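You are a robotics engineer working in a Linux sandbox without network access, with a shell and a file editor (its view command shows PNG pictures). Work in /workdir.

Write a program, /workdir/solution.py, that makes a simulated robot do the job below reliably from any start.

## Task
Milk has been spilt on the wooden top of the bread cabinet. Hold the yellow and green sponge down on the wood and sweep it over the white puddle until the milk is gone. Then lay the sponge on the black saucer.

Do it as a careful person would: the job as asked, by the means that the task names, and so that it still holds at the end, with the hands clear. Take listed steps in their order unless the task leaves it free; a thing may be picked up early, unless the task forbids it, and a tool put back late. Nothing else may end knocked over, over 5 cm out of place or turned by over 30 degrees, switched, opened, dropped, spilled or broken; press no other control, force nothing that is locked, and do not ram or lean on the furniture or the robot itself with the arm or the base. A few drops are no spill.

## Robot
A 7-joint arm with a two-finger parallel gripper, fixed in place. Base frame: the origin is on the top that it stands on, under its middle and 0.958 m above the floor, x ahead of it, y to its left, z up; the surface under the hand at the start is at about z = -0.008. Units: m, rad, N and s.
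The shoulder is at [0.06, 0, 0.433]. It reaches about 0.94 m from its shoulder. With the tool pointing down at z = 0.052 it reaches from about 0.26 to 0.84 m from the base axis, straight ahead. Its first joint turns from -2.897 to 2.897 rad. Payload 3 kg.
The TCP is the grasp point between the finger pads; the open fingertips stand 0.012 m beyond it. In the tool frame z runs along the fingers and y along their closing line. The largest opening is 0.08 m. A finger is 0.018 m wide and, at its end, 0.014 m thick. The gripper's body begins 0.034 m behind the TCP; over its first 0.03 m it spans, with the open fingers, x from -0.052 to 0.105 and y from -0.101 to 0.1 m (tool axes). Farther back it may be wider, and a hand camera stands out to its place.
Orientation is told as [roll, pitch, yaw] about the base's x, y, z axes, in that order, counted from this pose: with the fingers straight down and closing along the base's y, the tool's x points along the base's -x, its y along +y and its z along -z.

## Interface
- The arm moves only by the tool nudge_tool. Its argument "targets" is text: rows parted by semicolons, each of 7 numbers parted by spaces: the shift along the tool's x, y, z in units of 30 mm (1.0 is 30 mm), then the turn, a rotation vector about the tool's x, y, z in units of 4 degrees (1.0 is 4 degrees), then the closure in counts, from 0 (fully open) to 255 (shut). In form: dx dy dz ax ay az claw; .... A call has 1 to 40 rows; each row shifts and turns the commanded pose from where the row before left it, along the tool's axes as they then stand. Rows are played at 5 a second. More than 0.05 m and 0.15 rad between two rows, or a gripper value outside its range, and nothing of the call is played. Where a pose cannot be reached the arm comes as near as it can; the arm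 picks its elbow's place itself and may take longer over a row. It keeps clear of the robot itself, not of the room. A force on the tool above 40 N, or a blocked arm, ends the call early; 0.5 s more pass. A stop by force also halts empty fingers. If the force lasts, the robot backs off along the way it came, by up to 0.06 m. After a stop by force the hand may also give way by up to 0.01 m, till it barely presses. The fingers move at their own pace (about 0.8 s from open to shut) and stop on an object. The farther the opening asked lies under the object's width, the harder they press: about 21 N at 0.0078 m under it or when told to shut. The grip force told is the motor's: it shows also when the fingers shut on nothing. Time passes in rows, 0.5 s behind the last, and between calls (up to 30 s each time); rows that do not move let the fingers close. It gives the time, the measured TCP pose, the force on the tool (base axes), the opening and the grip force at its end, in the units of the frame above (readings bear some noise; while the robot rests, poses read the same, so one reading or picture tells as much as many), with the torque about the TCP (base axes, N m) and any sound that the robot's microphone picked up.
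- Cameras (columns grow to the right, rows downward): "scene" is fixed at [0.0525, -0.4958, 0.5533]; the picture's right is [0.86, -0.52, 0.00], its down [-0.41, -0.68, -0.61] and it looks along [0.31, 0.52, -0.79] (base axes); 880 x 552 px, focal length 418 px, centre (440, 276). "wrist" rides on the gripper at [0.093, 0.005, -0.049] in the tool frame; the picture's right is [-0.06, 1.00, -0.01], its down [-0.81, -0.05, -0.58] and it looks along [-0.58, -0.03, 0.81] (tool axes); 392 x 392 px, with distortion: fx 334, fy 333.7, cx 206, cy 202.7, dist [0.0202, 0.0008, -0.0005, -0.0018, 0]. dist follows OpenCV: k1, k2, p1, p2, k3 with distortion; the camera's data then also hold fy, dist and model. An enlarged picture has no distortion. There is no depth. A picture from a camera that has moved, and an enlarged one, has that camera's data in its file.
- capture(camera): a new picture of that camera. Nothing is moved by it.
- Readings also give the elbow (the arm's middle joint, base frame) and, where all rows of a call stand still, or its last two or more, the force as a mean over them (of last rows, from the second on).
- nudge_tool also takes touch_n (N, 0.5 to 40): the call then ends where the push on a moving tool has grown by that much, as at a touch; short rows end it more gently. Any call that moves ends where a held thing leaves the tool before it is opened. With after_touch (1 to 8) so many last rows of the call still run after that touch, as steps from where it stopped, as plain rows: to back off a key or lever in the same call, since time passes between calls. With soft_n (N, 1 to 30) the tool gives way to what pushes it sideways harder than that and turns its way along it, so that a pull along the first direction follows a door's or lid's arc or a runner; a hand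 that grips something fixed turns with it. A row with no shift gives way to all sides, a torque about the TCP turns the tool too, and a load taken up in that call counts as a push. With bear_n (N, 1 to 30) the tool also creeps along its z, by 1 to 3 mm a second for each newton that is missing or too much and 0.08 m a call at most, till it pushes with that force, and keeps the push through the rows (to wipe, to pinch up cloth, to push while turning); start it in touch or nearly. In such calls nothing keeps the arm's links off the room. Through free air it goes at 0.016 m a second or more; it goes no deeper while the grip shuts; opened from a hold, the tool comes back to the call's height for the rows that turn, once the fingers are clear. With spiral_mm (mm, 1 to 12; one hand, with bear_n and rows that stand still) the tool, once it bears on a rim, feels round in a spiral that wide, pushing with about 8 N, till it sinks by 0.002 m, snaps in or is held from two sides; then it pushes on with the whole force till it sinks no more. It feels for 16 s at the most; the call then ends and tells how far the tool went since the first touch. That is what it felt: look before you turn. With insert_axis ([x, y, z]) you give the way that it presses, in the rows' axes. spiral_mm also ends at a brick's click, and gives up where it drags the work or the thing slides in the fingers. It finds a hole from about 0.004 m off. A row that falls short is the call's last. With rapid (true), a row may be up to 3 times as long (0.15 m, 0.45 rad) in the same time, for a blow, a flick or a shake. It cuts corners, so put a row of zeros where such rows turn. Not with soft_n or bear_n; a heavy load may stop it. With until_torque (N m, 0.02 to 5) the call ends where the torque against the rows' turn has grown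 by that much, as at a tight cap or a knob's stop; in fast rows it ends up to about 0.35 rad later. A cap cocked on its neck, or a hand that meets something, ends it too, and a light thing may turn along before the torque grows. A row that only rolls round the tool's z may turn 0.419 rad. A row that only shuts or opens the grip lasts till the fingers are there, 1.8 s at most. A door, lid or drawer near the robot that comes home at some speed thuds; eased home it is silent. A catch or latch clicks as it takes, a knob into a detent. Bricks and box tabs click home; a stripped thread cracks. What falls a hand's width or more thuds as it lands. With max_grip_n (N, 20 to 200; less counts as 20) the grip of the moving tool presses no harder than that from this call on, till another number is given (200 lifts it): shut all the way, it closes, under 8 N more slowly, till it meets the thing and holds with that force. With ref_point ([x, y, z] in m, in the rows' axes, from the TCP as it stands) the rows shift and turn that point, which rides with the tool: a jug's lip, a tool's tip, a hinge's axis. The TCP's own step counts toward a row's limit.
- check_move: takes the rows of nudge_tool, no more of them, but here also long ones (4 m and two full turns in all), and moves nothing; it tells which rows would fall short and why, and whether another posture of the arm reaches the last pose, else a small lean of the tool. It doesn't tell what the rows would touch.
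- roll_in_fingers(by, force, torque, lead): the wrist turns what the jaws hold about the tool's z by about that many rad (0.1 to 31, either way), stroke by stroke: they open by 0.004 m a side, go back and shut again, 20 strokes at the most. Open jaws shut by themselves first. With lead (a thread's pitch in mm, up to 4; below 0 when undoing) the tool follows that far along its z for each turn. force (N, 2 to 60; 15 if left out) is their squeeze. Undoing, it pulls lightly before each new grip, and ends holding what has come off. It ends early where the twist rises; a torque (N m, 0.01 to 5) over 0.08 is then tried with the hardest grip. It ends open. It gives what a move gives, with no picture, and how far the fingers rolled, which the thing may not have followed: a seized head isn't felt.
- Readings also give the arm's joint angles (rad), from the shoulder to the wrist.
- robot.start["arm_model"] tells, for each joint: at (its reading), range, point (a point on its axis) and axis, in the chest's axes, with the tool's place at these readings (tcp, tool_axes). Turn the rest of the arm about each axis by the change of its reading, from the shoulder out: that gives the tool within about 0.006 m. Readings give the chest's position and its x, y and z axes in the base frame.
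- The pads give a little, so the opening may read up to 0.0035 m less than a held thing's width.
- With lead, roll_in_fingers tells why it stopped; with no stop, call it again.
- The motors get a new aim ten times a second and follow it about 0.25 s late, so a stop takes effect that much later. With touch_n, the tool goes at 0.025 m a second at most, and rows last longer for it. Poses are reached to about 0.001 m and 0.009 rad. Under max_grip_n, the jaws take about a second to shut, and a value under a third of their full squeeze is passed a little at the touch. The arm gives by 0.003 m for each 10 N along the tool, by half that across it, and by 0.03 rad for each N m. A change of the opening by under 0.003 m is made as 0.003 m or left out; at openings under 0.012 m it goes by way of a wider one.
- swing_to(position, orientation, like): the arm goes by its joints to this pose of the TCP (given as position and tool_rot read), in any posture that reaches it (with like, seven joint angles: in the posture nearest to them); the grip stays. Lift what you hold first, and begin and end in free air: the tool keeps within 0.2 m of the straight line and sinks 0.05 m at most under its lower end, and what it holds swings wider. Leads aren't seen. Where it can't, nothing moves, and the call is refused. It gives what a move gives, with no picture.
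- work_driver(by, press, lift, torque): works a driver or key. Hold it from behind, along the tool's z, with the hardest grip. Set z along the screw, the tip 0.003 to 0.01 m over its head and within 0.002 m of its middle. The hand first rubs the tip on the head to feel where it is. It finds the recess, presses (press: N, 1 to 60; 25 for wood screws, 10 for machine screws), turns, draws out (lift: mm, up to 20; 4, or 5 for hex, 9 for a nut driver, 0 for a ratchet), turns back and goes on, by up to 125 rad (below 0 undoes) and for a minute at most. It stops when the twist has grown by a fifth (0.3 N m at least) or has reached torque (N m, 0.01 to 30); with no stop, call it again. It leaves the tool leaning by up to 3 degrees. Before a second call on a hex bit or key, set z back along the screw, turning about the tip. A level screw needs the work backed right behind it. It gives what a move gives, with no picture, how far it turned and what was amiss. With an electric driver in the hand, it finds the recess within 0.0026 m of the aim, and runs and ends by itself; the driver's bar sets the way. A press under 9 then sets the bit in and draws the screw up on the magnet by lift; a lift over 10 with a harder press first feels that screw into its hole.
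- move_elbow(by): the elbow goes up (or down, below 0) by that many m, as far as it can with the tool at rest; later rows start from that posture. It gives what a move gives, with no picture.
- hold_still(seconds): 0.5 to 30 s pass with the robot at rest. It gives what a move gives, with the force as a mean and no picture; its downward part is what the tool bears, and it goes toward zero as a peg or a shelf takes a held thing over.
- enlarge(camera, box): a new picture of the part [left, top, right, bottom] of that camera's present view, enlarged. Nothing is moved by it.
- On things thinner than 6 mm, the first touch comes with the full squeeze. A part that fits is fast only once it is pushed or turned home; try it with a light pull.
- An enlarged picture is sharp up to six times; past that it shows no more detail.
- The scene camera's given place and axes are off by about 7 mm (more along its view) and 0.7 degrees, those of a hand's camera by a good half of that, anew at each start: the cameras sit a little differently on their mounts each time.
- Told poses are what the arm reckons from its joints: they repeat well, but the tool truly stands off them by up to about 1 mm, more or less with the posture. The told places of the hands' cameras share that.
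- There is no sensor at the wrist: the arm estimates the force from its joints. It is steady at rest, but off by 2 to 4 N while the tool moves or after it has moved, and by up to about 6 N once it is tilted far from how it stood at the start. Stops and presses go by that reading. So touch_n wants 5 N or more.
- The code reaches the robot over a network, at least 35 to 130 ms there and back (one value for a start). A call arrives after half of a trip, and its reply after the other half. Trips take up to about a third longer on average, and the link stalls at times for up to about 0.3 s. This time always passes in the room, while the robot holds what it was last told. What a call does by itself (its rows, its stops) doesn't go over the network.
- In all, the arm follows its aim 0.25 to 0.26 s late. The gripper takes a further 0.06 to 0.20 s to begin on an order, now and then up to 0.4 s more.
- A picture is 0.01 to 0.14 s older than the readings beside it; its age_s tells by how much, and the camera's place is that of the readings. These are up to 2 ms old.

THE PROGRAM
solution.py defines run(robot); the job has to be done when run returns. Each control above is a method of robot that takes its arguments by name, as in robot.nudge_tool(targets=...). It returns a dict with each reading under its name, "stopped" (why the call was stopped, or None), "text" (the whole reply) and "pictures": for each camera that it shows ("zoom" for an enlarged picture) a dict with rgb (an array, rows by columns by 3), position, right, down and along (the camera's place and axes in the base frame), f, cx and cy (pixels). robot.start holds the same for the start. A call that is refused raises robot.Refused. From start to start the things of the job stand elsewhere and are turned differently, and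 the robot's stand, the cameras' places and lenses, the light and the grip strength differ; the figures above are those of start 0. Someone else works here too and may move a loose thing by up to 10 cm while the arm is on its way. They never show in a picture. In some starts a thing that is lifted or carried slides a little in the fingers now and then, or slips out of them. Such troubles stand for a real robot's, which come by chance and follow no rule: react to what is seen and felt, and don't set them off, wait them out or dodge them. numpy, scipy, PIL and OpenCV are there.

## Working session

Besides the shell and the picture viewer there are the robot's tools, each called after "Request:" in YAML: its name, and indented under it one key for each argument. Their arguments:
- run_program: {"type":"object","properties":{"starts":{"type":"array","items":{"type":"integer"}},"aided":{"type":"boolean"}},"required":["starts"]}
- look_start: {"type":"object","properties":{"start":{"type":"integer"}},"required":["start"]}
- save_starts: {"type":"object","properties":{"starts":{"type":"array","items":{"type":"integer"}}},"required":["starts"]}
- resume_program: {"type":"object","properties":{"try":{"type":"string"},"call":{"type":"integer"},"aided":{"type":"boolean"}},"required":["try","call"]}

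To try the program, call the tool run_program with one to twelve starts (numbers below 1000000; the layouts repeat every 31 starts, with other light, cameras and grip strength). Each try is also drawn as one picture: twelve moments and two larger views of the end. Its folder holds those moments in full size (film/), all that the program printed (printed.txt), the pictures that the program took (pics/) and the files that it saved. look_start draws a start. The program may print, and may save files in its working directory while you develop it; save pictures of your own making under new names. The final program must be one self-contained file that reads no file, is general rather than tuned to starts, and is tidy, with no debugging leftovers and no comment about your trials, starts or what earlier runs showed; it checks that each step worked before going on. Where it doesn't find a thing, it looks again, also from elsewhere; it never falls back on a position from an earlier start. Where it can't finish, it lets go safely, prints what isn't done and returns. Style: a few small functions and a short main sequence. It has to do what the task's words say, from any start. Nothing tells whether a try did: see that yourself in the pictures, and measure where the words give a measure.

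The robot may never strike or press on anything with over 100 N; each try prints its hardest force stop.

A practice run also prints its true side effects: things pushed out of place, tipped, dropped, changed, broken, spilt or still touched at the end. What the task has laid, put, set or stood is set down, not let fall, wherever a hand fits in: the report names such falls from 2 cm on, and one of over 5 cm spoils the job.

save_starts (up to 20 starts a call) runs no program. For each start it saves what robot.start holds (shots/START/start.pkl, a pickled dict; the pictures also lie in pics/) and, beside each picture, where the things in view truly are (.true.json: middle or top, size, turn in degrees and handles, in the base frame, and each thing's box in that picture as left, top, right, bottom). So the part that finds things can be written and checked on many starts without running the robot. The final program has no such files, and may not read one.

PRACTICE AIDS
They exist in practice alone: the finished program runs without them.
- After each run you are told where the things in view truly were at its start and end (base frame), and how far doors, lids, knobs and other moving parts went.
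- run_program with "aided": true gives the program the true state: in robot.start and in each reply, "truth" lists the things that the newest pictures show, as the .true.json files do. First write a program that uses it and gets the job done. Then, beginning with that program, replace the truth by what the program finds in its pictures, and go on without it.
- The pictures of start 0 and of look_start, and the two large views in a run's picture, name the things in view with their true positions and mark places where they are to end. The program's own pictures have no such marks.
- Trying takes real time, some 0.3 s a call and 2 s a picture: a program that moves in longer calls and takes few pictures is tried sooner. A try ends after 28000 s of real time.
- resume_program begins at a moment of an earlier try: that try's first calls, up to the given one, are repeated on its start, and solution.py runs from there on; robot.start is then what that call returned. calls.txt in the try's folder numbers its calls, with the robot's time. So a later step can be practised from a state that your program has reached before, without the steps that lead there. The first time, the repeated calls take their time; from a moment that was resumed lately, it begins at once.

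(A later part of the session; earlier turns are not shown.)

```bash
cd /workdir && cat dev/p0_head.py dev/p1_vision.py
```

```text
"""Wipe the spilt milk off the cabinet with the sponge, then lay the sponge on the saucer."""
import contextlib
import itertools

import cv2
import numpy as np
from scipy import ndimage, signal
from scipy.spatial import cKDTree
from scipy.spatial.transform import Rotation

# The things (m).
SPONGE_LENGTH, SPONGE_WIDTH, SPONGE_HEIGHT = 0.09, 0.06, 0.032
SQUEEZED_LENGTH = 0.1
SAUCER_RADIUS, SAUCER_HEIGHT, SAUCER_FLOOR = 0.072, 0.021, 0.011
CLUTTER_HEIGHT = 0.08
WALL_GAP = 0.02
TABLE_DOUBT = 0.02

# The robot (m, rad).
SHOULDER = np.array([0.06, 0.0, 0.433])
UPPER_ARM, FOREARM = 0.3266, 0.3928
UPPER_ARM_CRANK, FOREARM_CRANK = 0.255, 0.212
WRIST_BACK, WRIST_ASIDE = 0.207, 0.088
PLATE = np.array([[-0.2, -0.13, 0.07], [0.145, 0.21, 0.1]])
POLE = np.array([-0.16, 0.165])
FOOT_RADIUS = 0.115
FINGERTIP, OPEN = 0.012, 0.08
SPIN_RANGE = (-1.95, 3.52)
DOWN = np.diag([-1.0, 1.0, -1.0])

# The way of working (m, N). Heights are those of the TCP over the wood.
GRIP_GAP, LOOSE_GAP = 0.034, 0.067
PINCH_GAP, EDGE_GAP = 0.008, 0.036
GRIP_HEIGHT, PULL_HEIGHT = 0.023, 0.045
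HOVER, STRIDE = 0.06, 0.035
WIPE_FORCE, SLACK = 5, 2.5


class Dropped(Exception):
    """The sponge has slipped out of the fingers."""


class Unfinished(Exception):
    """A step of the job could not be done."""


def grid(*axes):
    """All combinations of the axes' values, one to a row."""
    return np.array(list(itertools.product(*axes)), float)


def heading(angle):
    return np.stack([np.cos(angle), np.sin(angle)], -1)


def circles(radii, count):
    return np.vstack([radius * heading(2 * np.pi * np.arange(count) / count) for radius in radii])


def frame(angle):
    """The level directions along and across an angle."""
    return heading(angle + np.array([0, np.pi / 2]))


def length(vectors):
    return np.linalg.norm(vectors, axis=-1)


def wrap(angle, period=2 * np.pi):
    return (angle + period / 2) % period - period / 2


def tool_pose(reading):
    """The TCP and, as columns, the tool's axes."""
    return np.array(reading["position"]), Rotation.from_euler("xyz", reading["tool_rot"]).as_matrix() @ DOWN


# ---------------------------------------------------------------- seeing

def robot_balls(reading):
    """Balls (centre, radius) that cover the robot as it stands."""
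    tcp, axes = tool_pose(reading)
    roll, elbow = reading["joint angles"][6], np.array(reading["elbow"])

    def hand(*point):
        return tcp + axes @ point

    wrist = hand(WRIST_ASIDE * np.cos(roll), -WRIST_ASIDE * np.sin(roll), -WRIST_BACK)
    links = [([0.03, 0, 0.15], SHOULDER, 0.095), (SHOULDER, elbow, 0.1), (elbow, wrist, 0.1),
             (wrist, hand(0, 0, -0.24), 0.07), (hand(0, 0, -0.24), hand(0, 0, -0.12), 0.06),
             (hand(0, -0.07, -0.06), hand(0, 0.07, -0.06), 0.043),
             (hand(0, -0.07, -0.11), hand(0, 0.07, -0.1), 0.052),
             (hand(0.03, 0, -0.1), hand(0.095, 0, -0.055), 0.028),
             (hand(0, -0.05, 0), hand(0, 0.05, 0), 0.02), ([*POLE, 0.1], [*POLE, 0.8], 0.045)]
    return [(centre, radius) for a, b, radius in links for centre in np.linspace(a, b, 10)]


class Picture:
    """A camera picture, with each pixel's ray and what the robot leaves free of it."""

    def __init__(self, camera, reading, on_hand, horizon=np.inf):
        self.on_hand = on_hand
        self.eye = np.array(camera["position"])
        self.axes = np.array([camera["right"], camera["down"], camera["along"]])
        self.lens = np.array([[camera["f"], 0, camera["cx"]],
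                              [0, camera.get("fy") or camera["f"], camera["cy"]], [0, 0, 1]])
        rgb = camera["rgb"]
        if camera.get("dist") is not None:
            maps = cv2.initUndistortRectifyMap(self.lens, np.array(camera["dist"], float), None, self.lens,
                                               rgb.shape[1::-1], cv2.CV_32FC1)
            rgb = cv2.remap(rgb, *maps, cv2.INTER_LINEAR, borderMode=cv2.BORDER_REPLICATE)
        logs = np.log(cv2.GaussianBlur(rgb.astype(np.float32), (0, 0), 0.7) + 8)
        self.red, self.green, self.blue = cv2.split(logs)
        self.warmth = self.red - self.blue
        rows, columns = np.indices(rgb.shape[:2])
        rays = np.dstack([columns, rows, np.ones_like(rows)]) @ np.linalg.inv(self.lens).T @ self.axes
        self.rays = (rays / length(rays)[..., None]).astype(np.float32)
        self.free = ~self.robot_pixels(reading) & (rows < camera["cy"] + camera["f"] * horizon)
        near = self.free & (length(self.on_plane(0) - SHOULDER[:2]) < 0.7)
        brown = near & (self.warmth > 0.3) & (self.blue < np.log(95)) & (self.red > self.green - 0.05)
        lime = 2 * self.green - self.red - self.blue
        self.wood_warmth, self.wood_blue, wood_lime = 0.6, np.log(55), 0.0
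        if brown.sum() > 200:
            self.wood_warmth, self.wood_blue, wood_lime = np.median(np.dstack([self.warmth, self.blue, lime])[brown], 0)
        self.lime = lime - wood_lime
        self.grey = self.warmth < 0.6 * self.wood_warmth
        self.wood = ~self.grey & (self.blue < self.wood_blue + 0.6)
        self.black = self.grey & (self.blue < self.wood_blue + 1.1)
        self.greenness = np.minimum(self.green - self.red, 1.5 * (self.green - self.blue))

    def robot_pixels(self, reading):
        with np.errstate(divide="ignore", invalid="ignore"):
            reach = (PLATE - self.eye)[:, None, None] / self.rays
        hidden = np.maximum(reach.min(0).max(-1), 0) < reach.max(0).min(-1)
        balls = robot_balls(reading)
        if self.on_hand:
            tcp, axes = tool_pose(reading)
            aside = reading["finger_gap"] / 2 + 0.012
            balls = [(tcp + axes @ point, 0.017) for point in grid([0], [-aside, aside], [-0.015, 0.004])]
        for centre, radius in balls:
            offset = (centre - self.eye).astype(np.float32)
            hidden |= self.rays @ offset > np.sqrt(max(offset @ offset - radius ** 2, 0))
        return hidden

    def on_plane(self, z, pixels=Ellipsis):
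        """Where the pixels' rays meet the level z."""
        rays = self.rays[pixels]
        return self.eye[:2] + rays[..., :2] * (z - self.eye[2]) / np.minimum(rays[..., 2:], -1e-3)

    def project(self, places, z):
        seen = (np.insert(places, 2, z, axis=-1) - self.eye) @ self.axes.T @ self.lens.T
        return np.where(seen[..., 2:] > 0.01, seen[..., :2] / np.maximum(seen[..., 2:], 0.01), -9)

    def at(self, layer, places, z):
        """A layer's values where it shows these places; zero outside the picture."""
        return ndimage.map_coordinates(layer, self.project(places, z).T[::-1], order=0)

    def shows(self, mask, places, z):
        """Whether some of the places are in view, and nearly all of those lie in the mask."""
        free = self.at(self.free, places, z)
        return free.sum() >= 3 and self.at(mask, places, z)[free].mean() > 0.9

    def from_above(self, z, cell, *layers):
        """The level z as a map: each cell's place, whether it is in view, and the layers there."""
        ticks = np.arange(-0.85, 0.85, cell)
        places = np.dstack(np.meshgrid(ticks[ticks > -0.45], ticks)) + SHOULDER[:2]
        pixels = self.project(places, z).astype(np.float32)
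        free, *maps = (cv2.remap(layer.astype(np.float32), pixels, None, cv2.INTER_LINEAR)
                       for layer in (self.free, *layers))
        return (places, free > 0.99, *maps)


def grow(mask, pixels):
    """The mask made wider by so many pixels, or narrower below 0."""
    brush = cv2.getStructuringElement(cv2.MORPH_ELLIPSE, (2 * abs(pixels) + 1,) * 2)
    return (cv2.dilate if pixels > 0 else cv2.erode)(mask.astype(np.uint8), brush, borderValue=0) > 0


def blobs(mask, least):
    _, labels, stats, _ = cv2.connectedComponentsWithStats(mask.astype(np.uint8), connectivity=4)
    return (labels == i for i in np.flatnonzero(stats[:, cv2.CC_STAT_AREA] >= least) if i)


def slope(layer):
    """The layer's gradient per pixel, as complex numbers."""
    return (cv2.Sobel(layer, cv2.CV_32F, 1, 0) + 1j * cv2.Sobel(layer, cv2.CV_32F, 0, 1)) / 8


def footprints(picture, masks, bottom, top, rough):
    """Rectangles (x, y, direction, long side, short side) of blocks between two levels that look like the masks."""
    cut = ~grow(picture.free, -2) & (not rough)
    for blob in (blob for mask in masks for blob in blobs(grow(grow(mask & picture.free, -1), 1), 80)):
        points = picture.on_plane(top, blob)
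        points = points[picture.at(blob, points, bottom)]
        if len(points) < 40 or cut[blob].any() or length(points.mean(0) - SHOULDER[:2]) > 0.8:
            continue
        outline = cv2.convexHull(points.astype(np.float32) * 1000)
        centre, sides, angle = cv2.minAreaRect(outline)
        if rough or cv2.contourArea(outline) > 0.8 * sides[0] * sides[1]:
            direction = np.radians(angle + 90 * (sides[0] < sides[1]))
            yield centre[0] / 1000, centre[1] / 1000, direction, max(sides) / 1000, min(sides) / 1000


def find_sponge(picture, table, rough=False):
    """(x, y, direction of the long side, width seen from above) of the sponge, or None.

    Its green face, on the wood or raised by the saucer, is the surest sign. Failing that, its whole outline
    is fitted, lying flat or on its side. For a rough place a part of the green face will do.
    """
    greens = [picture.greenness > level for level in (0.1, 0.17, 0.25, 0.35)]
    wholes = [picture.lime > level for level in (0.2, 0.3)]
    face = SPONGE_HEIGHT - 0.004
    guesses = [(0, greens, face, face, SPONGE_WIDTH),
               (1, greens, face + 0.018, face + 0.018, SPONGE_WIDTH),
               (2, wholes, 0.002, SPONGE_HEIGHT - 0.002, SPONGE_WIDTH),
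               (2, wholes, 0.002, SPONGE_WIDTH - 0.002, SPONGE_HEIGHT)]
    fits = []
    for doubt, masks, bottom, top, width in guesses:
        for *place, long, short in footprints(picture, masks, table + bottom, table + top, rough and masks is greens):
            misfit = np.hypot(long - SPONGE_LENGTH, short - width)
            DBG.setdefault('sponge', []).append([top, *place, long, short, misfit])  #DBG
            if misfit < (0.055 if rough and doubt == 0 else 0.017):
                fits.append((misfit >= 0.017, doubt, misfit, *place, width))
    return np.array(min(fits)[3:]) if fits else None


def find_overhang(picture, reading):
    """How far the held sponge's middle lies beyond the TCP, by the near edge of its green face, or None."""
    face = max(blobs(grow(picture.greenness > 0.12, -2), 8000), key=np.sum, default=None)
    if face is None:
        return None
    tcp, axes = tool_pose(reading)
    eye, rays = (picture.eye - tcp) @ axes, picture.rays[face] @ axes
    return SQUEEZED_LENGTH / 2 - np.percentile(eye[0] - eye[2] * rays[:, 0] / rays[:, 2], 99.8)


def find_saucer(picture, table, rough=False, cell=0.002):
    """(x, y) of a dark, colourless disc with a round rim of the saucer's size, or None."""
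    glossy_black = np.maximum(picture.black, 0.7 * picture.grey)
    green_or_yellow = (picture.greenness > 0.25) | (picture.lime > 0.3) & (picture.greenness > -0.35)
    places, seen, black, wood, red, warmth, sponge = picture.from_above(
        table + SAUCER_HEIGHT, cell, glossy_black, picture.wood, picture.red, picture.warmth, green_or_yellow)
    sponge = grow(grow(sponge > 0.5, -5), 9)
    black, seen = np.maximum(black, grow(sponge, 8)), grow(seen, -2)
    ticks = np.arange(-50, 51) * cell
    spoke = ticks[None] + 1j * ticks[:, None]
    beyond = np.abs(spoke) - SAUCER_RADIUS

    def mean(layer, shape, where=seen, least_share=0.3):
        total, share = (signal.fftconvolve(a, b / np.abs(b).sum(), "same").real
                        for a, b in ((layer * where, shape), (1.0 * where, np.abs(shape))))
        return total / np.maximum(share, least_share)

    edges = slope(red) ** 2 + slope(warmth) ** 2
    edges /= np.abs(edges) + 0.03 ** 2
    rims = [(np.abs(beyond - extra) < 0.003) * np.exp(-2j * np.angle(spoke)) for extra in (-0.004, 0, 0.003)]
    roundness = np.max([mean(edges, rim, seen & ~sponge, 0.45) for rim in rims], 0)
    darkness, on_wood = mean(black, beyond < -0.008), mean(wood, np.abs(beyond - 0.016) < 0.008)
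    score = roundness * darkness ** 2 * np.minimum(2.5 * on_wood, 1)
    score[(length(places - SHOULDER[:2]) > 0.8) | (length(places) < FOOT_RADIUS + 0.045)] = 0
    if picture.on_hand:
        score[length(places - picture.eye[:2]) > 0.1 + picture.eye[2]] *= 0.5
    best = np.unravel_index(score.argmax(), score.shape)
    DBG['saucer'] = (score[best], places[best], roundness[best], darkness[best], on_wood[best])  #DBG
    return places[best] if score[best] > (0.35 if rough else 0.5) else None


def find_puddle(picture, table, rough=False):
    """Points of an even, white, sharply edged patch with wood all round it, or None. Glare has no such edge."""
    steep = np.abs(slope(picture.blue))
    edged = grow(steep > 0.07, 3) & grow(picture.free, -3)
    places = picture.on_plane(table)
    white = picture.free & (picture.warmth < 0.4 * picture.wood_warmth) & (picture.greenness < 0.12)
    white &= length(places - SHOULDER[:2]) < 0.8
    best, most = None, 0.25 if rough else 0.78
    for level in np.arange(picture.wood_blue + 0.6, 5.6, 0.05):
        for blob in blobs(grow(grow(white & (np.abs(picture.blue - level) < 0.08), -2), 2), 150):
            points = places[grow(blob, 1)]
            narrow, wide = sorted(cv2.minAreaRect(points.astype(np.float32))[1])
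            if not 0.06 < wide < min(0.16, (2.1 if rough else 1.6) * narrow) or np.median(steep[blob]) > 0.014:
                continue
            ring = points.mean(0) + circles(wide / 2 + np.array([0.015, 0.03, 0.045]), 60)
            free = picture.at(picture.free, ring, table)
            wood = picture.at(picture.warmth, ring, table) > np.median(picture.warmth[blob]) + 0.2
            score = edged[grow(blob, 1) & ~blob].mean() * min((wood & free).mean() / max(0.9 * free.mean(), 0.6), 1)
            DBG.setdefault('puddle', []).append([*points.mean(0), score, wide, narrow])  #DBG
            if score > most:
                best, most = points[::len(points) // 1500 + 1], score
    return best


def find_wall_foot(picture, table, inside, cell=0.004):
    """Points of the straight, shaded line where the wood meets a pale wall beyond the inside places."""
    pale = picture.grey & (picture.blue > picture.wood_blue + 0.25)
    places, seen, wood, pale, light = picture.from_above(table, cell, picture.wood, pale, picture.green)
    wood = grow(grow((wood > 0.5) & seen, -3), 3)
    pale = (pale > 0.5) & seen
    cells = np.argwhere(wood & ~grow(wood, -1) & grow(seen, -2))
    points = places[tuple(cells.T)]
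    best, most = np.empty((0, 2)), 0.1 / cell
    for normal in heading(np.radians(np.arange(0, 360, 1.5))):
        def at(layer, offset):
            return ndimage.map_coordinates(layer, (cells + normal[::-1] * offset / cell).T, order=0)

        out = points @ normal
        fitting = at(wood, -0.03) & at(pale, 0.06) & ~at(wood, 0.03) & ~at(wood, 0.15)
        fitting &= at(light, 0.01) < at(light, 0.05) - 0.12
        fitting &= (out > max(0.22, (inside @ normal).max() + 0.02, picture.eye[:2] @ normal + 0.09)) & (out < 0.75)
        if fitting.sum() > most:
            votes = (np.abs(out[fitting, None] - out[fitting]) < 0.006).sum(1)
            distance = out[fitting][votes.argmax()]
            line = points[fitting & (np.abs(out - distance) < 0.006)]
            behind = places[wood][places[wood] @ normal > distance + 0.02]
            score = len(line) - (length(behind - line.mean(0)) < 0.3).sum() / 20
            if score > most:
                best, most = line, score
    return best


def find_clutter(picture, table):
    """Points of dark, busy structure, such as a basket, which the wood's straight grain lacks."""
    usual = cv2.medianBlur((picture.red * 45).astype(np.uint8), 31) / 45
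    busy = cv2.cornerMinEigenVal(picture.red, 11) > 0.004
    return picture.on_plane(table + 0.015, busy & (picture.red < usual - 0.2) & grow(picture.free, -8) & ~grow(
        grow(picture.grey, -2), 6))


def looks_clean(picture, table, places):
    """Which of the places are in plain view and have no sharply edged white at or near them."""
    pale = picture.grey & (picture.blue > picture.wood_blue + 0.5)
    white = grow(pale & grow(np.abs(slope(picture.blue)) > 0.09, 4), -1) & picture.free
    sponge = grow(picture.lime > 0.3, -3)
    plain = grow(picture.free & ~sponge & (picture.blue < picture.wood_blue + 1.0), -4)
    return picture.at(plain, places, table) & (cKDTree(picture.on_plane(table, white)).query(places)[0] > 0.012)
```

```bash
cd /workdir && cat dev/p2_plan.py
```

```text
# ---------------------------------------------------------------- planning
# A stance is (azimuth, radius, z, spin, lean): the TCP's place about the shoulder's axis, the hand's
# turn about its fingers (0: camera toward the robot) and its lean away from the robot.

STANCE_SCALE = np.array([0.4, 1, 1, 0.12, 0.25])


def stance_at(place, z, yaw, lean=0.0):
    """The stance with the TCP over a place and the camera facing along yaw. All may be arrays."""
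    out = np.asarray(place) - SHOULDER[:2]
    azimuth = np.arctan2(out[..., 1], out[..., 0])
    spin = wrap(yaw - azimuth - np.mean(SPIN_RANGE)) + np.mean(SPIN_RANGE)
    return np.stack(np.broadcast_arrays(azimuth, length(out), z, spin, lean), -1)


def spin_margin(stances):
    return np.ptp(SPIN_RANGE) / 2 - np.abs(stances[..., 3] - np.mean(SPIN_RANGE))


def poses(stances):
    """TCP positions and tool axes of an (n, 5) array of stances."""
    azimuth, radius, z, spin, lean = stances.T
    axes = Rotation.from_euler("ZYZ", np.c_[azimuth, lean, spin]).as_matrix() @ DOWN
    return np.c_[SHOULDER[:2] + radius[:, None] * heading(azimuth), z], axes


HAND_BALLS = np.vstack([grid([-0.032, 0.012], np.linspace(-0.081, 0.081, 5), [-0.054, -0.1], [0.02]),
                        [[0.09, 0, -0.056, 0.022]], grid([0], [0], [-0.13, -0.19, -0.245], [0.048])])
FINGER_BALLS = grid([0], [-0.047, 0, 0.047], [-0.005], [0.022])


def arm_shape(stances):
    """Elbow, wrist and the forearm's direction in the arm's upright plane, as radius + i z from the shoulder."""
    _, radius, z, _, lean = stances.T
    wrist = radius + 1j * (z - SHOULDER[2]) + (1j * WRIST_BACK - WRIST_ASIDE) * np.exp(-1j * lean)
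    span = np.clip(np.abs(wrist), 0.1, 0.719)
    at_shoulder = np.arccos((UPPER_ARM ** 2 + span ** 2 - FOREARM ** 2) / (2 * UPPER_ARM * span))
    elbow = UPPER_ARM * np.exp(1j * (np.angle(wrist) + at_shoulder))
    return elbow, wrist, np.exp(1j * (np.angle(elbow - wrist) - FOREARM_CRANK))


def upright_joints(stance):
    """The joint angles that hold a stance with elbow and wrist in the arm's upright plane."""
    elbow, _, forearm = arm_shape(stance)
    shoulder, tilt = np.pi / 2 - np.angle(elbow) - UPPER_ARM_CRANK, np.angle(forearm / 1j)
    return np.array([stance[0], shoulder, 0, np.pi - shoulder - tilt, 0, tilt + stance[4], -stance[3]])


def arm_balls(stances):
    """Centres and radii of balls that cover hand, arm and fingers, and how far elbow and wrist are in range."""
    azimuth, *_, lean = stances.T
    elbow, wrist, forearm = arm_shape(stances)
    span, wrist_bend = np.abs(wrist), np.angle(forearm / 1j) + lean
    in_range = np.min([span - 0.22, 0.7 - span, 0.2 * (wrist_bend + 0.55)], 0)
    links = [(wrist, 0), (wrist, 0.078), (wrist + 0.22 * forearm, 0), (wrist + 0.31 * forearm, 0),
             (elbow, -0.06), (elbow, 0.06)]
    arm = [SHOULDER + np.c_[point.real[:, None] * heading(azimuth) + aside * heading(azimuth + np.pi / 2), point.imag]
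           for point, aside in links]
    tcp, axes = poses(stances)
    hand, fingers = (tcp[:, None] + balls[:, :3] @ axes.transpose(0, 2, 1) for balls in (HAND_BALLS, FINGER_BALLS))
    radii = np.r_[HAND_BALLS[:, 3], [0.056] * len(links), FINGER_BALLS[:, 3]]
    return np.hstack([hand, np.stack(arm, 1), fingers]), radii, in_range


class Room:
    """What is known of the surroundings, and how much room a stance has in them."""

    def __init__(self):
        self.table = 0.0
        self.sponge = self.saucer = self.puddle = None
        self.walls = []
        self.clutter = np.empty((0, 2))

    def note_wall(self, picture, inside):
        foot = find_wall_foot(picture, self.table, inside)
        if len(foot):
            middle = foot.mean(0)
            normal = np.linalg.svd(foot - middle, full_matrices=False)[2][1]
            doubt = 0.002 + 0.03 * length(np.r_[middle, 0] - picture.eye)
            self.walls.append((len(foot), normal * np.sign(normal @ middle), middle, doubt))

    def note_clutter(self, picture):
        cells = np.unique(np.round(find_clutter(picture, self.table), 2), axis=0)
        cells = cells[np.abs(length(cells - SHOULDER[:2]) - 0.65) < 0.27]
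        for thing, radius in ((self.sponge, 0.08), (self.saucer, 0.11)):
            if thing is not None:
                cells = cells[length(cells - thing[:2]) > radius]
        crowded = cKDTree(cells).query_ball_point(cells, 0.05, return_length=True) >= 12
        self.clutter = np.unique(np.vstack([self.clutter, cells[crowded]]), axis=0)

    def wall(self):
        """Normal and safe distance of the wall: its direction by the longest sighting, its place by the surest."""
        normal = max(self.walls, key=lambda wall: wall[0])[1]
        _, _, middle, doubt = min((wall for wall in self.walls if wall[1] @ normal > 0.99), key=lambda wall: wall[3])
        return normal, middle @ normal + WALL_GAP - doubt

    def clearance(self, stances):
        """Spare room to the wall, the top and the robot itself, and spare room to loose clutter."""
        flat = stances.reshape(-1, 5)
        centres, radii, in_range = arm_balls(flat)
        outside = np.abs(centres - PLATE.mean(0)) - np.ptp(PLATE, axis=0) / 2
        column = length(centres[..., :2] - SHOULDER[:2]) - np.interp(centres[..., 2], [0.17, 0.24], [0.09, 0.068])
        over_wood = centres[..., 2] - self.table - 0.005
        over_wood[:, -len(FINGER_BALLS):] = np.inf
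        gaps = [length(np.maximum(outside, 0)) + np.minimum(outside.max(-1), 0) - 0.003,
                np.maximum(column, centres[..., 2] - 0.52), length(centres[..., :2] - POLE) - 0.045, over_wood]
        if self.walls:
            normal, distance = self.wall()
            gaps.append(distance - centres[..., :2] @ normal)
        firm = np.minimum((np.min(gaps, 0) - radii).min(1), in_range)
        loose = np.ones(len(flat))
        low = flat[:, 2] < CLUTTER_HEIGHT + 0.06
        if len(self.clutter) and low.any():
            centres = np.hstack([centres[low, :21:2], poses(flat[low])[0][:, None] + [0, 0, 0.03]])
            aside = cKDTree(self.clutter).query(centres[..., :2], distance_upper_bound=0.12)[0]
            gap = np.maximum(np.minimum(aside, 0.12), centres[..., 2] - self.table - CLUTTER_HEIGHT)
            loose[low] = (gap - np.r_[radii[:21:2], 0.052]).min(1)
        return firm.reshape(stances.shape[:-1]), loose.reshape(stances.shape[:-1])

    def ranked(self, options, costs, count=10):
        """Some unlike options, each a series of stances, that have room; the cheapest and roomiest come first."""
        if not len(options):
            return []
        firm, loose = (room.min(1) for room in self.clearance(options))
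        firm = np.minimum(firm, 0.2 * spin_margin(options).min(1))
        costs = costs + 40 * np.maximum(0.02 - firm, 0) + 40 * np.maximum(0.03 - loose, 0)
        left = (firm > 0) & (np.abs(np.diff(options[..., 3])) < 1).all(1)
        chosen = []
        while left.any() and len(chosen) < count:
            chosen.append(options[left][costs[left].argmin()])
            left &= length((options - chosen[-1]) * STANCE_SCALE).max(1) > 0.003 * len(chosen)
        return chosen

    def route(self, start, goal, berth, random):
        """A short, clear path of stances, bent by two waypoints to keep that berth where it can, or None."""
        low = [-2.8, 0.2, self.table + 0.07, SPIN_RANGE[0], -0.1]
        high = [2.8, max(0.5, start[1], goal[1]), 0.32, SPIN_RANGE[1], 0.5]
        bends = np.linspace(start, goal, 4)[1:3]
        for spread in (0, 1, 1, 0.6, 0.4, 0.25, 0.15):
            noise = random.normal(size=(150 if spread else 1, 2, 5)) * [0.4, 0.07, 0.06, 1.0, 0.15] * spread
            noise[0] = 0
            first, second = np.clip(bends + noise, low, high).transpose(1, 0, 2)
            legs = (start, first), (first, second), (second, goal)
            paths = np.hstack([np.linspace(*leg, 16, axis=1) for leg in legs])
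            steps = length(np.diff(paths, axis=1) * STANCE_SCALE)
            firm, loose = self.clearance(paths)
            cramped = (np.maximum(berth - firm, 0) / 0.007) ** 2 + (np.maximum(0.02 - loose, 0) / 0.015) ** 2
            best = ((steps * (1 + (cramped[:, 1:] + cramped[:, :-1]) / 2)).sum(1) + 0.03 * cramped.max(1)).argmin()
            bends = np.array([first[best], second[best]])
            if not cramped[best].any():
                break
        allowed = np.minimum(firm[best, 0] + 0.1 * np.r_[0, steps[best].cumsum()], 0) - 0.004
        print('   route', start, goal, 'firm %.3f %.3f %.3f loose %.3f' % (firm[best, 0], firm[best].min(), firm[best, -1], loose[best].min()), (firm[best] > allowed).all())  #DBG
        return paths[best] if (firm[best] > allowed).all() else None


# ---------------------------------------------------------------- moving

class Arm:
    """The robot, moved by stances."""

    def __init__(self, robot):
        self.robot, self.now = robot, robot.start
        self.room = Room()
        self.gap = OPEN
        self.overhang = 0.0  # how far the held sponge's middle lies beyond the TCP, away from the camera
        self.random = np.random.default_rng(0)
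        tcp, axes = tool_pose(self.now)
        camera = self.now["pictures"]["wrist"]
        self.eye = (camera["position"] - tcp) @ axes
        self.eye_axes = np.array([camera["right"], camera["down"], camera["along"]]) @ axes
        self.picture_top = -camera["cy"] / camera["f"]
        self.inside = np.array([self.now["pictures"]["scene"]["position"][:2], tcp[:2]])

    @property
    def stance(self):
        """The present stance; the wrist's joints tell which way round the hand has spun."""
        tcp, axes = tool_pose(self.now)
        azimuth, radius = stance_at(tcp[:2], 0, 0)[:2]
        turn = Rotation.from_euler("z", -azimuth).as_matrix() @ axes @ DOWN
        rolled = -sum(self.now["joint angles"][4::2])
        spin = rolled + wrap(np.arctan2(*turn[1, :2]) - rolled)
        return np.array([azimuth, radius, tcp[2], spin, np.arctan2(turn[0, 2], turn[2, 2])])

    @property
    def height(self):
        return self.now["position"][2] - self.room.table

    @property
    def claw(self):
        return 255 * (1 - self.gap / OPEN)

    @property
    def holding(self):
        return self.gap == GRIP_GAP and (self.now["grip_force"] > SLACK or self.now["finger_gap"] > GRIP_GAP + 0.004)

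    @property
    def horizon(self):
        """Where the held sponge begins in the wrist picture, in focal lengths below its centre."""
        edge = self.eye_axes @ ([SQUEEZED_LENGTH / 2 + 0.003 - self.overhang, 0, GRIP_HEIGHT] - self.eye)
        return edge[1] / edge[2] if self.holding else np.inf

    def check_grip(self):
        """Close a slack grip again; the sponge is lost if the fingers then hold nothing."""
        if self.gap == GRIP_GAP and self.now["grip_force"] <= SLACK:
            self.set_gap(GRIP_GAP)
            print('regrip')  #DBG
            if not self.holding:
                raise Dropped

    def look(self, name):
        """A new picture. The wrist's also tells where a held sponge has slid to in the fingers."""
        camera = self.robot.capture(camera=name)["pictures"][name]
        picture = Picture(camera, self.now, name == "wrist")
        if picture.on_hand and self.holding:
            self.overhang = np.clip(find_overhang(picture, self.now) or self.overhang, -0.015, 0.03)
            picture = Picture(camera, self.now, True, self.horizon)
            print('   held', self.overhang)  #DBG
        import json; open('looks.txt', 'a').write(json.dumps([name, list(map(float, camera['position'])), {k: self.now[k] for k in ('position', 'tool_rot', 'joint angles', 'elbow', 'finger_gap')}, float(self.horizon), float(self.room.table)], default=list) + '\n')  #DBG
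        return picture

    def rows(self, path, step):
        """Rows that lead from the present pose through the path's stances, each about a step long."""
        path = np.vstack([self.stance, path])
        change = np.abs(np.diff(path, axis=0))
        shift = length(np.c_[change[:, 0] * np.maximum(path[1:, 1], path[:-1, 1]), change[:, 1:3]])
        turn = np.hypot(np.maximum(np.abs(np.diff(path[:, 0] + path[:, 3])), change[:, 3]), change[:, 4])
        progress = np.r_[0, (np.maximum(shift, turn / 3.2) / step + 1e-9).cumsum()]
        ticks = np.linspace(0, progress[-1], int(progress[-1]) + 2)
        tcp, axes = poses(np.array([np.interp(ticks, progress, column) for column in path.T]).T)
        tcp[0], axes[0] = tool_pose(self.now)
        shifts = np.einsum("ni,nij->nj", np.diff(tcp, axis=0), axes[:-1])
        turns = Rotation.from_matrix(axes[:-1].transpose(0, 2, 1) @ axes[1:]).as_rotvec()
        rows = []
        for shift, turn in zip(shifts, turns):
            parts = int(max(length(shift), length(turn) / 3.2) / (1.3 * max(step, STRIDE))) + 1
            row = *shift / parts / 0.03, *np.degrees(turn) / parts / 4, self.claw
            rows += [" ".join(f"{value:.4f}" for value in row)] * parts
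        return rows

    def follow(self, path, step=STRIDE, **feel):
        """Move through the stances; True if nothing stopped the arm or held it short."""
        rows = self.rows(path, step)
        for first in range(0, len(rows), 40):
            self.now = self.robot.nudge_tool(targets="; ".join(rows[first:first + 40]), **feel)
            n = self.now; print('  t%.0f' % n['clock'], len(rows), feel, self.stance, 'F', n['ft_force'], 'g', n['finger_gap'], n['grip_force'], 'q', np.round(n['joint angles'], 1), (n['stopped'] or '')[:160], [l for l in n['text'].split('\n') if 'out of reach' in l])  #DBG
            if self.now["stopped"] or "out of reach" in self.now["text"]:
                return False
        return True

    def can_follow(self, path):
        """Whether the robot's own check finds the whole path in reach."""
        step = STRIDE
        while len(rows := self.rows(path, step)) > 40:
            step *= 1.2
        try:
            text = self.robot.check_move(targets="; ".join(rows))["text"]
        except self.robot.Refused:
            print('   check refused')  #DBG
            return False
        if "fall short" in text: print('   check', len(rows), text[-170:])  #DBG
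        return "fall short" not in text

    def straighten(self):
        """Bring a wrist that has wandered back into the upright plane, for which the paths are planned."""
        joints = upright_joints(self.stance)
        if np.abs(joints - self.now["joint angles"])[[4, 6]].max() > 0.25 and spin_margin(self.stance) > 0:
            with contextlib.suppress(self.robot.Refused):
                self.now = self.robot.swing_to(position=self.now["position"], orientation=self.now["tool_rot"],
                                               like=joints.tolist())
            print('   straighten t%.0f' % self.now['clock'], joints, self.now['joint angles'], self.now['stopped'])  #DBG

    def travel(self, path):
        """Follow a path through free air, in legs of limited spin; True on arrival."""
        step, feel = 0.025 if self.holding else STRIDE, {} if self.room.walls else {"touch_n": 12}
        spun = np.r_[0, np.abs(np.diff(path[:, 3])).cumsum()]
        cuts = np.linspace(0, spun[-1], int(spun[-1] / 1.2) + 2)[1:-1]
        for leg in np.split(path, np.searchsorted(spun, cuts)):
            self.straighten()
            if not self.follow(leg, step, **feel):
                return False
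        return True

    def approach(self, options, costs):
        """Travel to the first stance of the best option that can be done whole; gives that option or None."""
        self.check_grip()
        for failures, option in enumerate(self.room.ranked(options, costs)):
            path = self.room.route(self.stance, option[0], 0.015 + 0.015 * (failures % 3), self.random)
            arrived = path is not None and self.can_follow(np.vstack([path, option])) and self.travel(path)
            self.check_grip()
            if arrived:
                return option
        print('   no approach', len(options), len(self.room.ranked(options, costs)))  #DBG
        return None

    def to_height(self, height, step=0.015, **feel):
        """Move straight up or down, going on if the sponge merely slid in the fingers; True on arrival."""
        stance = self.stance
        stance[2] = self.room.table + height
        arrived = self.follow(stance, step, **feel)
        if self.holding and "left the tool" in (self.now["stopped"] or ""):
            arrived = self.follow(stance, step, **feel)
        return arrived

    def set_gap(self, gap):
        self.gap = gap
        self.now = self.robot.nudge_tool(targets="; ".join([f"0 0 0 0 0 0 {self.claw:.4f}"] * 3))
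        self.now = self.robot.hold_still(seconds=0.5)
        print('  gap', gap, self.now['finger_gap'], self.now['grip_force'], self.now['ft_force'])  #DBG

    def view(self, place, distance, shunned=(), spin=None):
        """A wrist picture of a place from about that distance and spin, and away from the shunned viewpoints."""
        count, spin = 2000, self.stance[3] if spin is None else spin
        yaw, lean = self.random.uniform(-np.pi, np.pi, count), self.random.uniform(-0.3, 0.5, count).clip(0)
        miss = self.random.normal(size=(count, 3)) * [0.07, 0.05, 0.2]
        row = (self.picture_top + self.horizon) / 2 + 0.4 * miss[:, 1] if self.holding else miss[:, 1]
        sight = np.c_[miss[:, 0], row, np.ones(count)] @ self.eye_axes
        seen_at = self.eye + sight * distance * np.exp(miss[:, 2:])
        tcp = target = np.r_[place, self.room.table + 0.01]
        for _ in range(4):
            axes = poses(stance_at(tcp[..., :2], tcp[..., 2], yaw, lean))[1]
            tcp = target - np.einsum("nij,nj->ni", axes, seen_at)
        stances = stance_at(tcp[:, :2], tcp[:, 2], yaw, lean)
        costs = length(miss * [3, 4, 3]) + lean + 0.4 * np.abs(stances[:, 3] - spin)
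        costs += 10 * np.maximum(stances[:, 1] - 0.48, 0)
        for eye in shunned:
            costs += 3 * np.maximum(1 - length(tcp + axes @ self.eye - eye) / (0.7 * distance), 0)
        high = tcp[:, 2] > self.room.table + 0.065
        self.approach(stances[high, None], costs[high])
        picture = self.look("wrist")
        self.room.note_wall(picture, self.inside)
        if self.room.walls: print('   wall', *self.room.wall(), len(self.room.walls))  #DBG
        return picture
```

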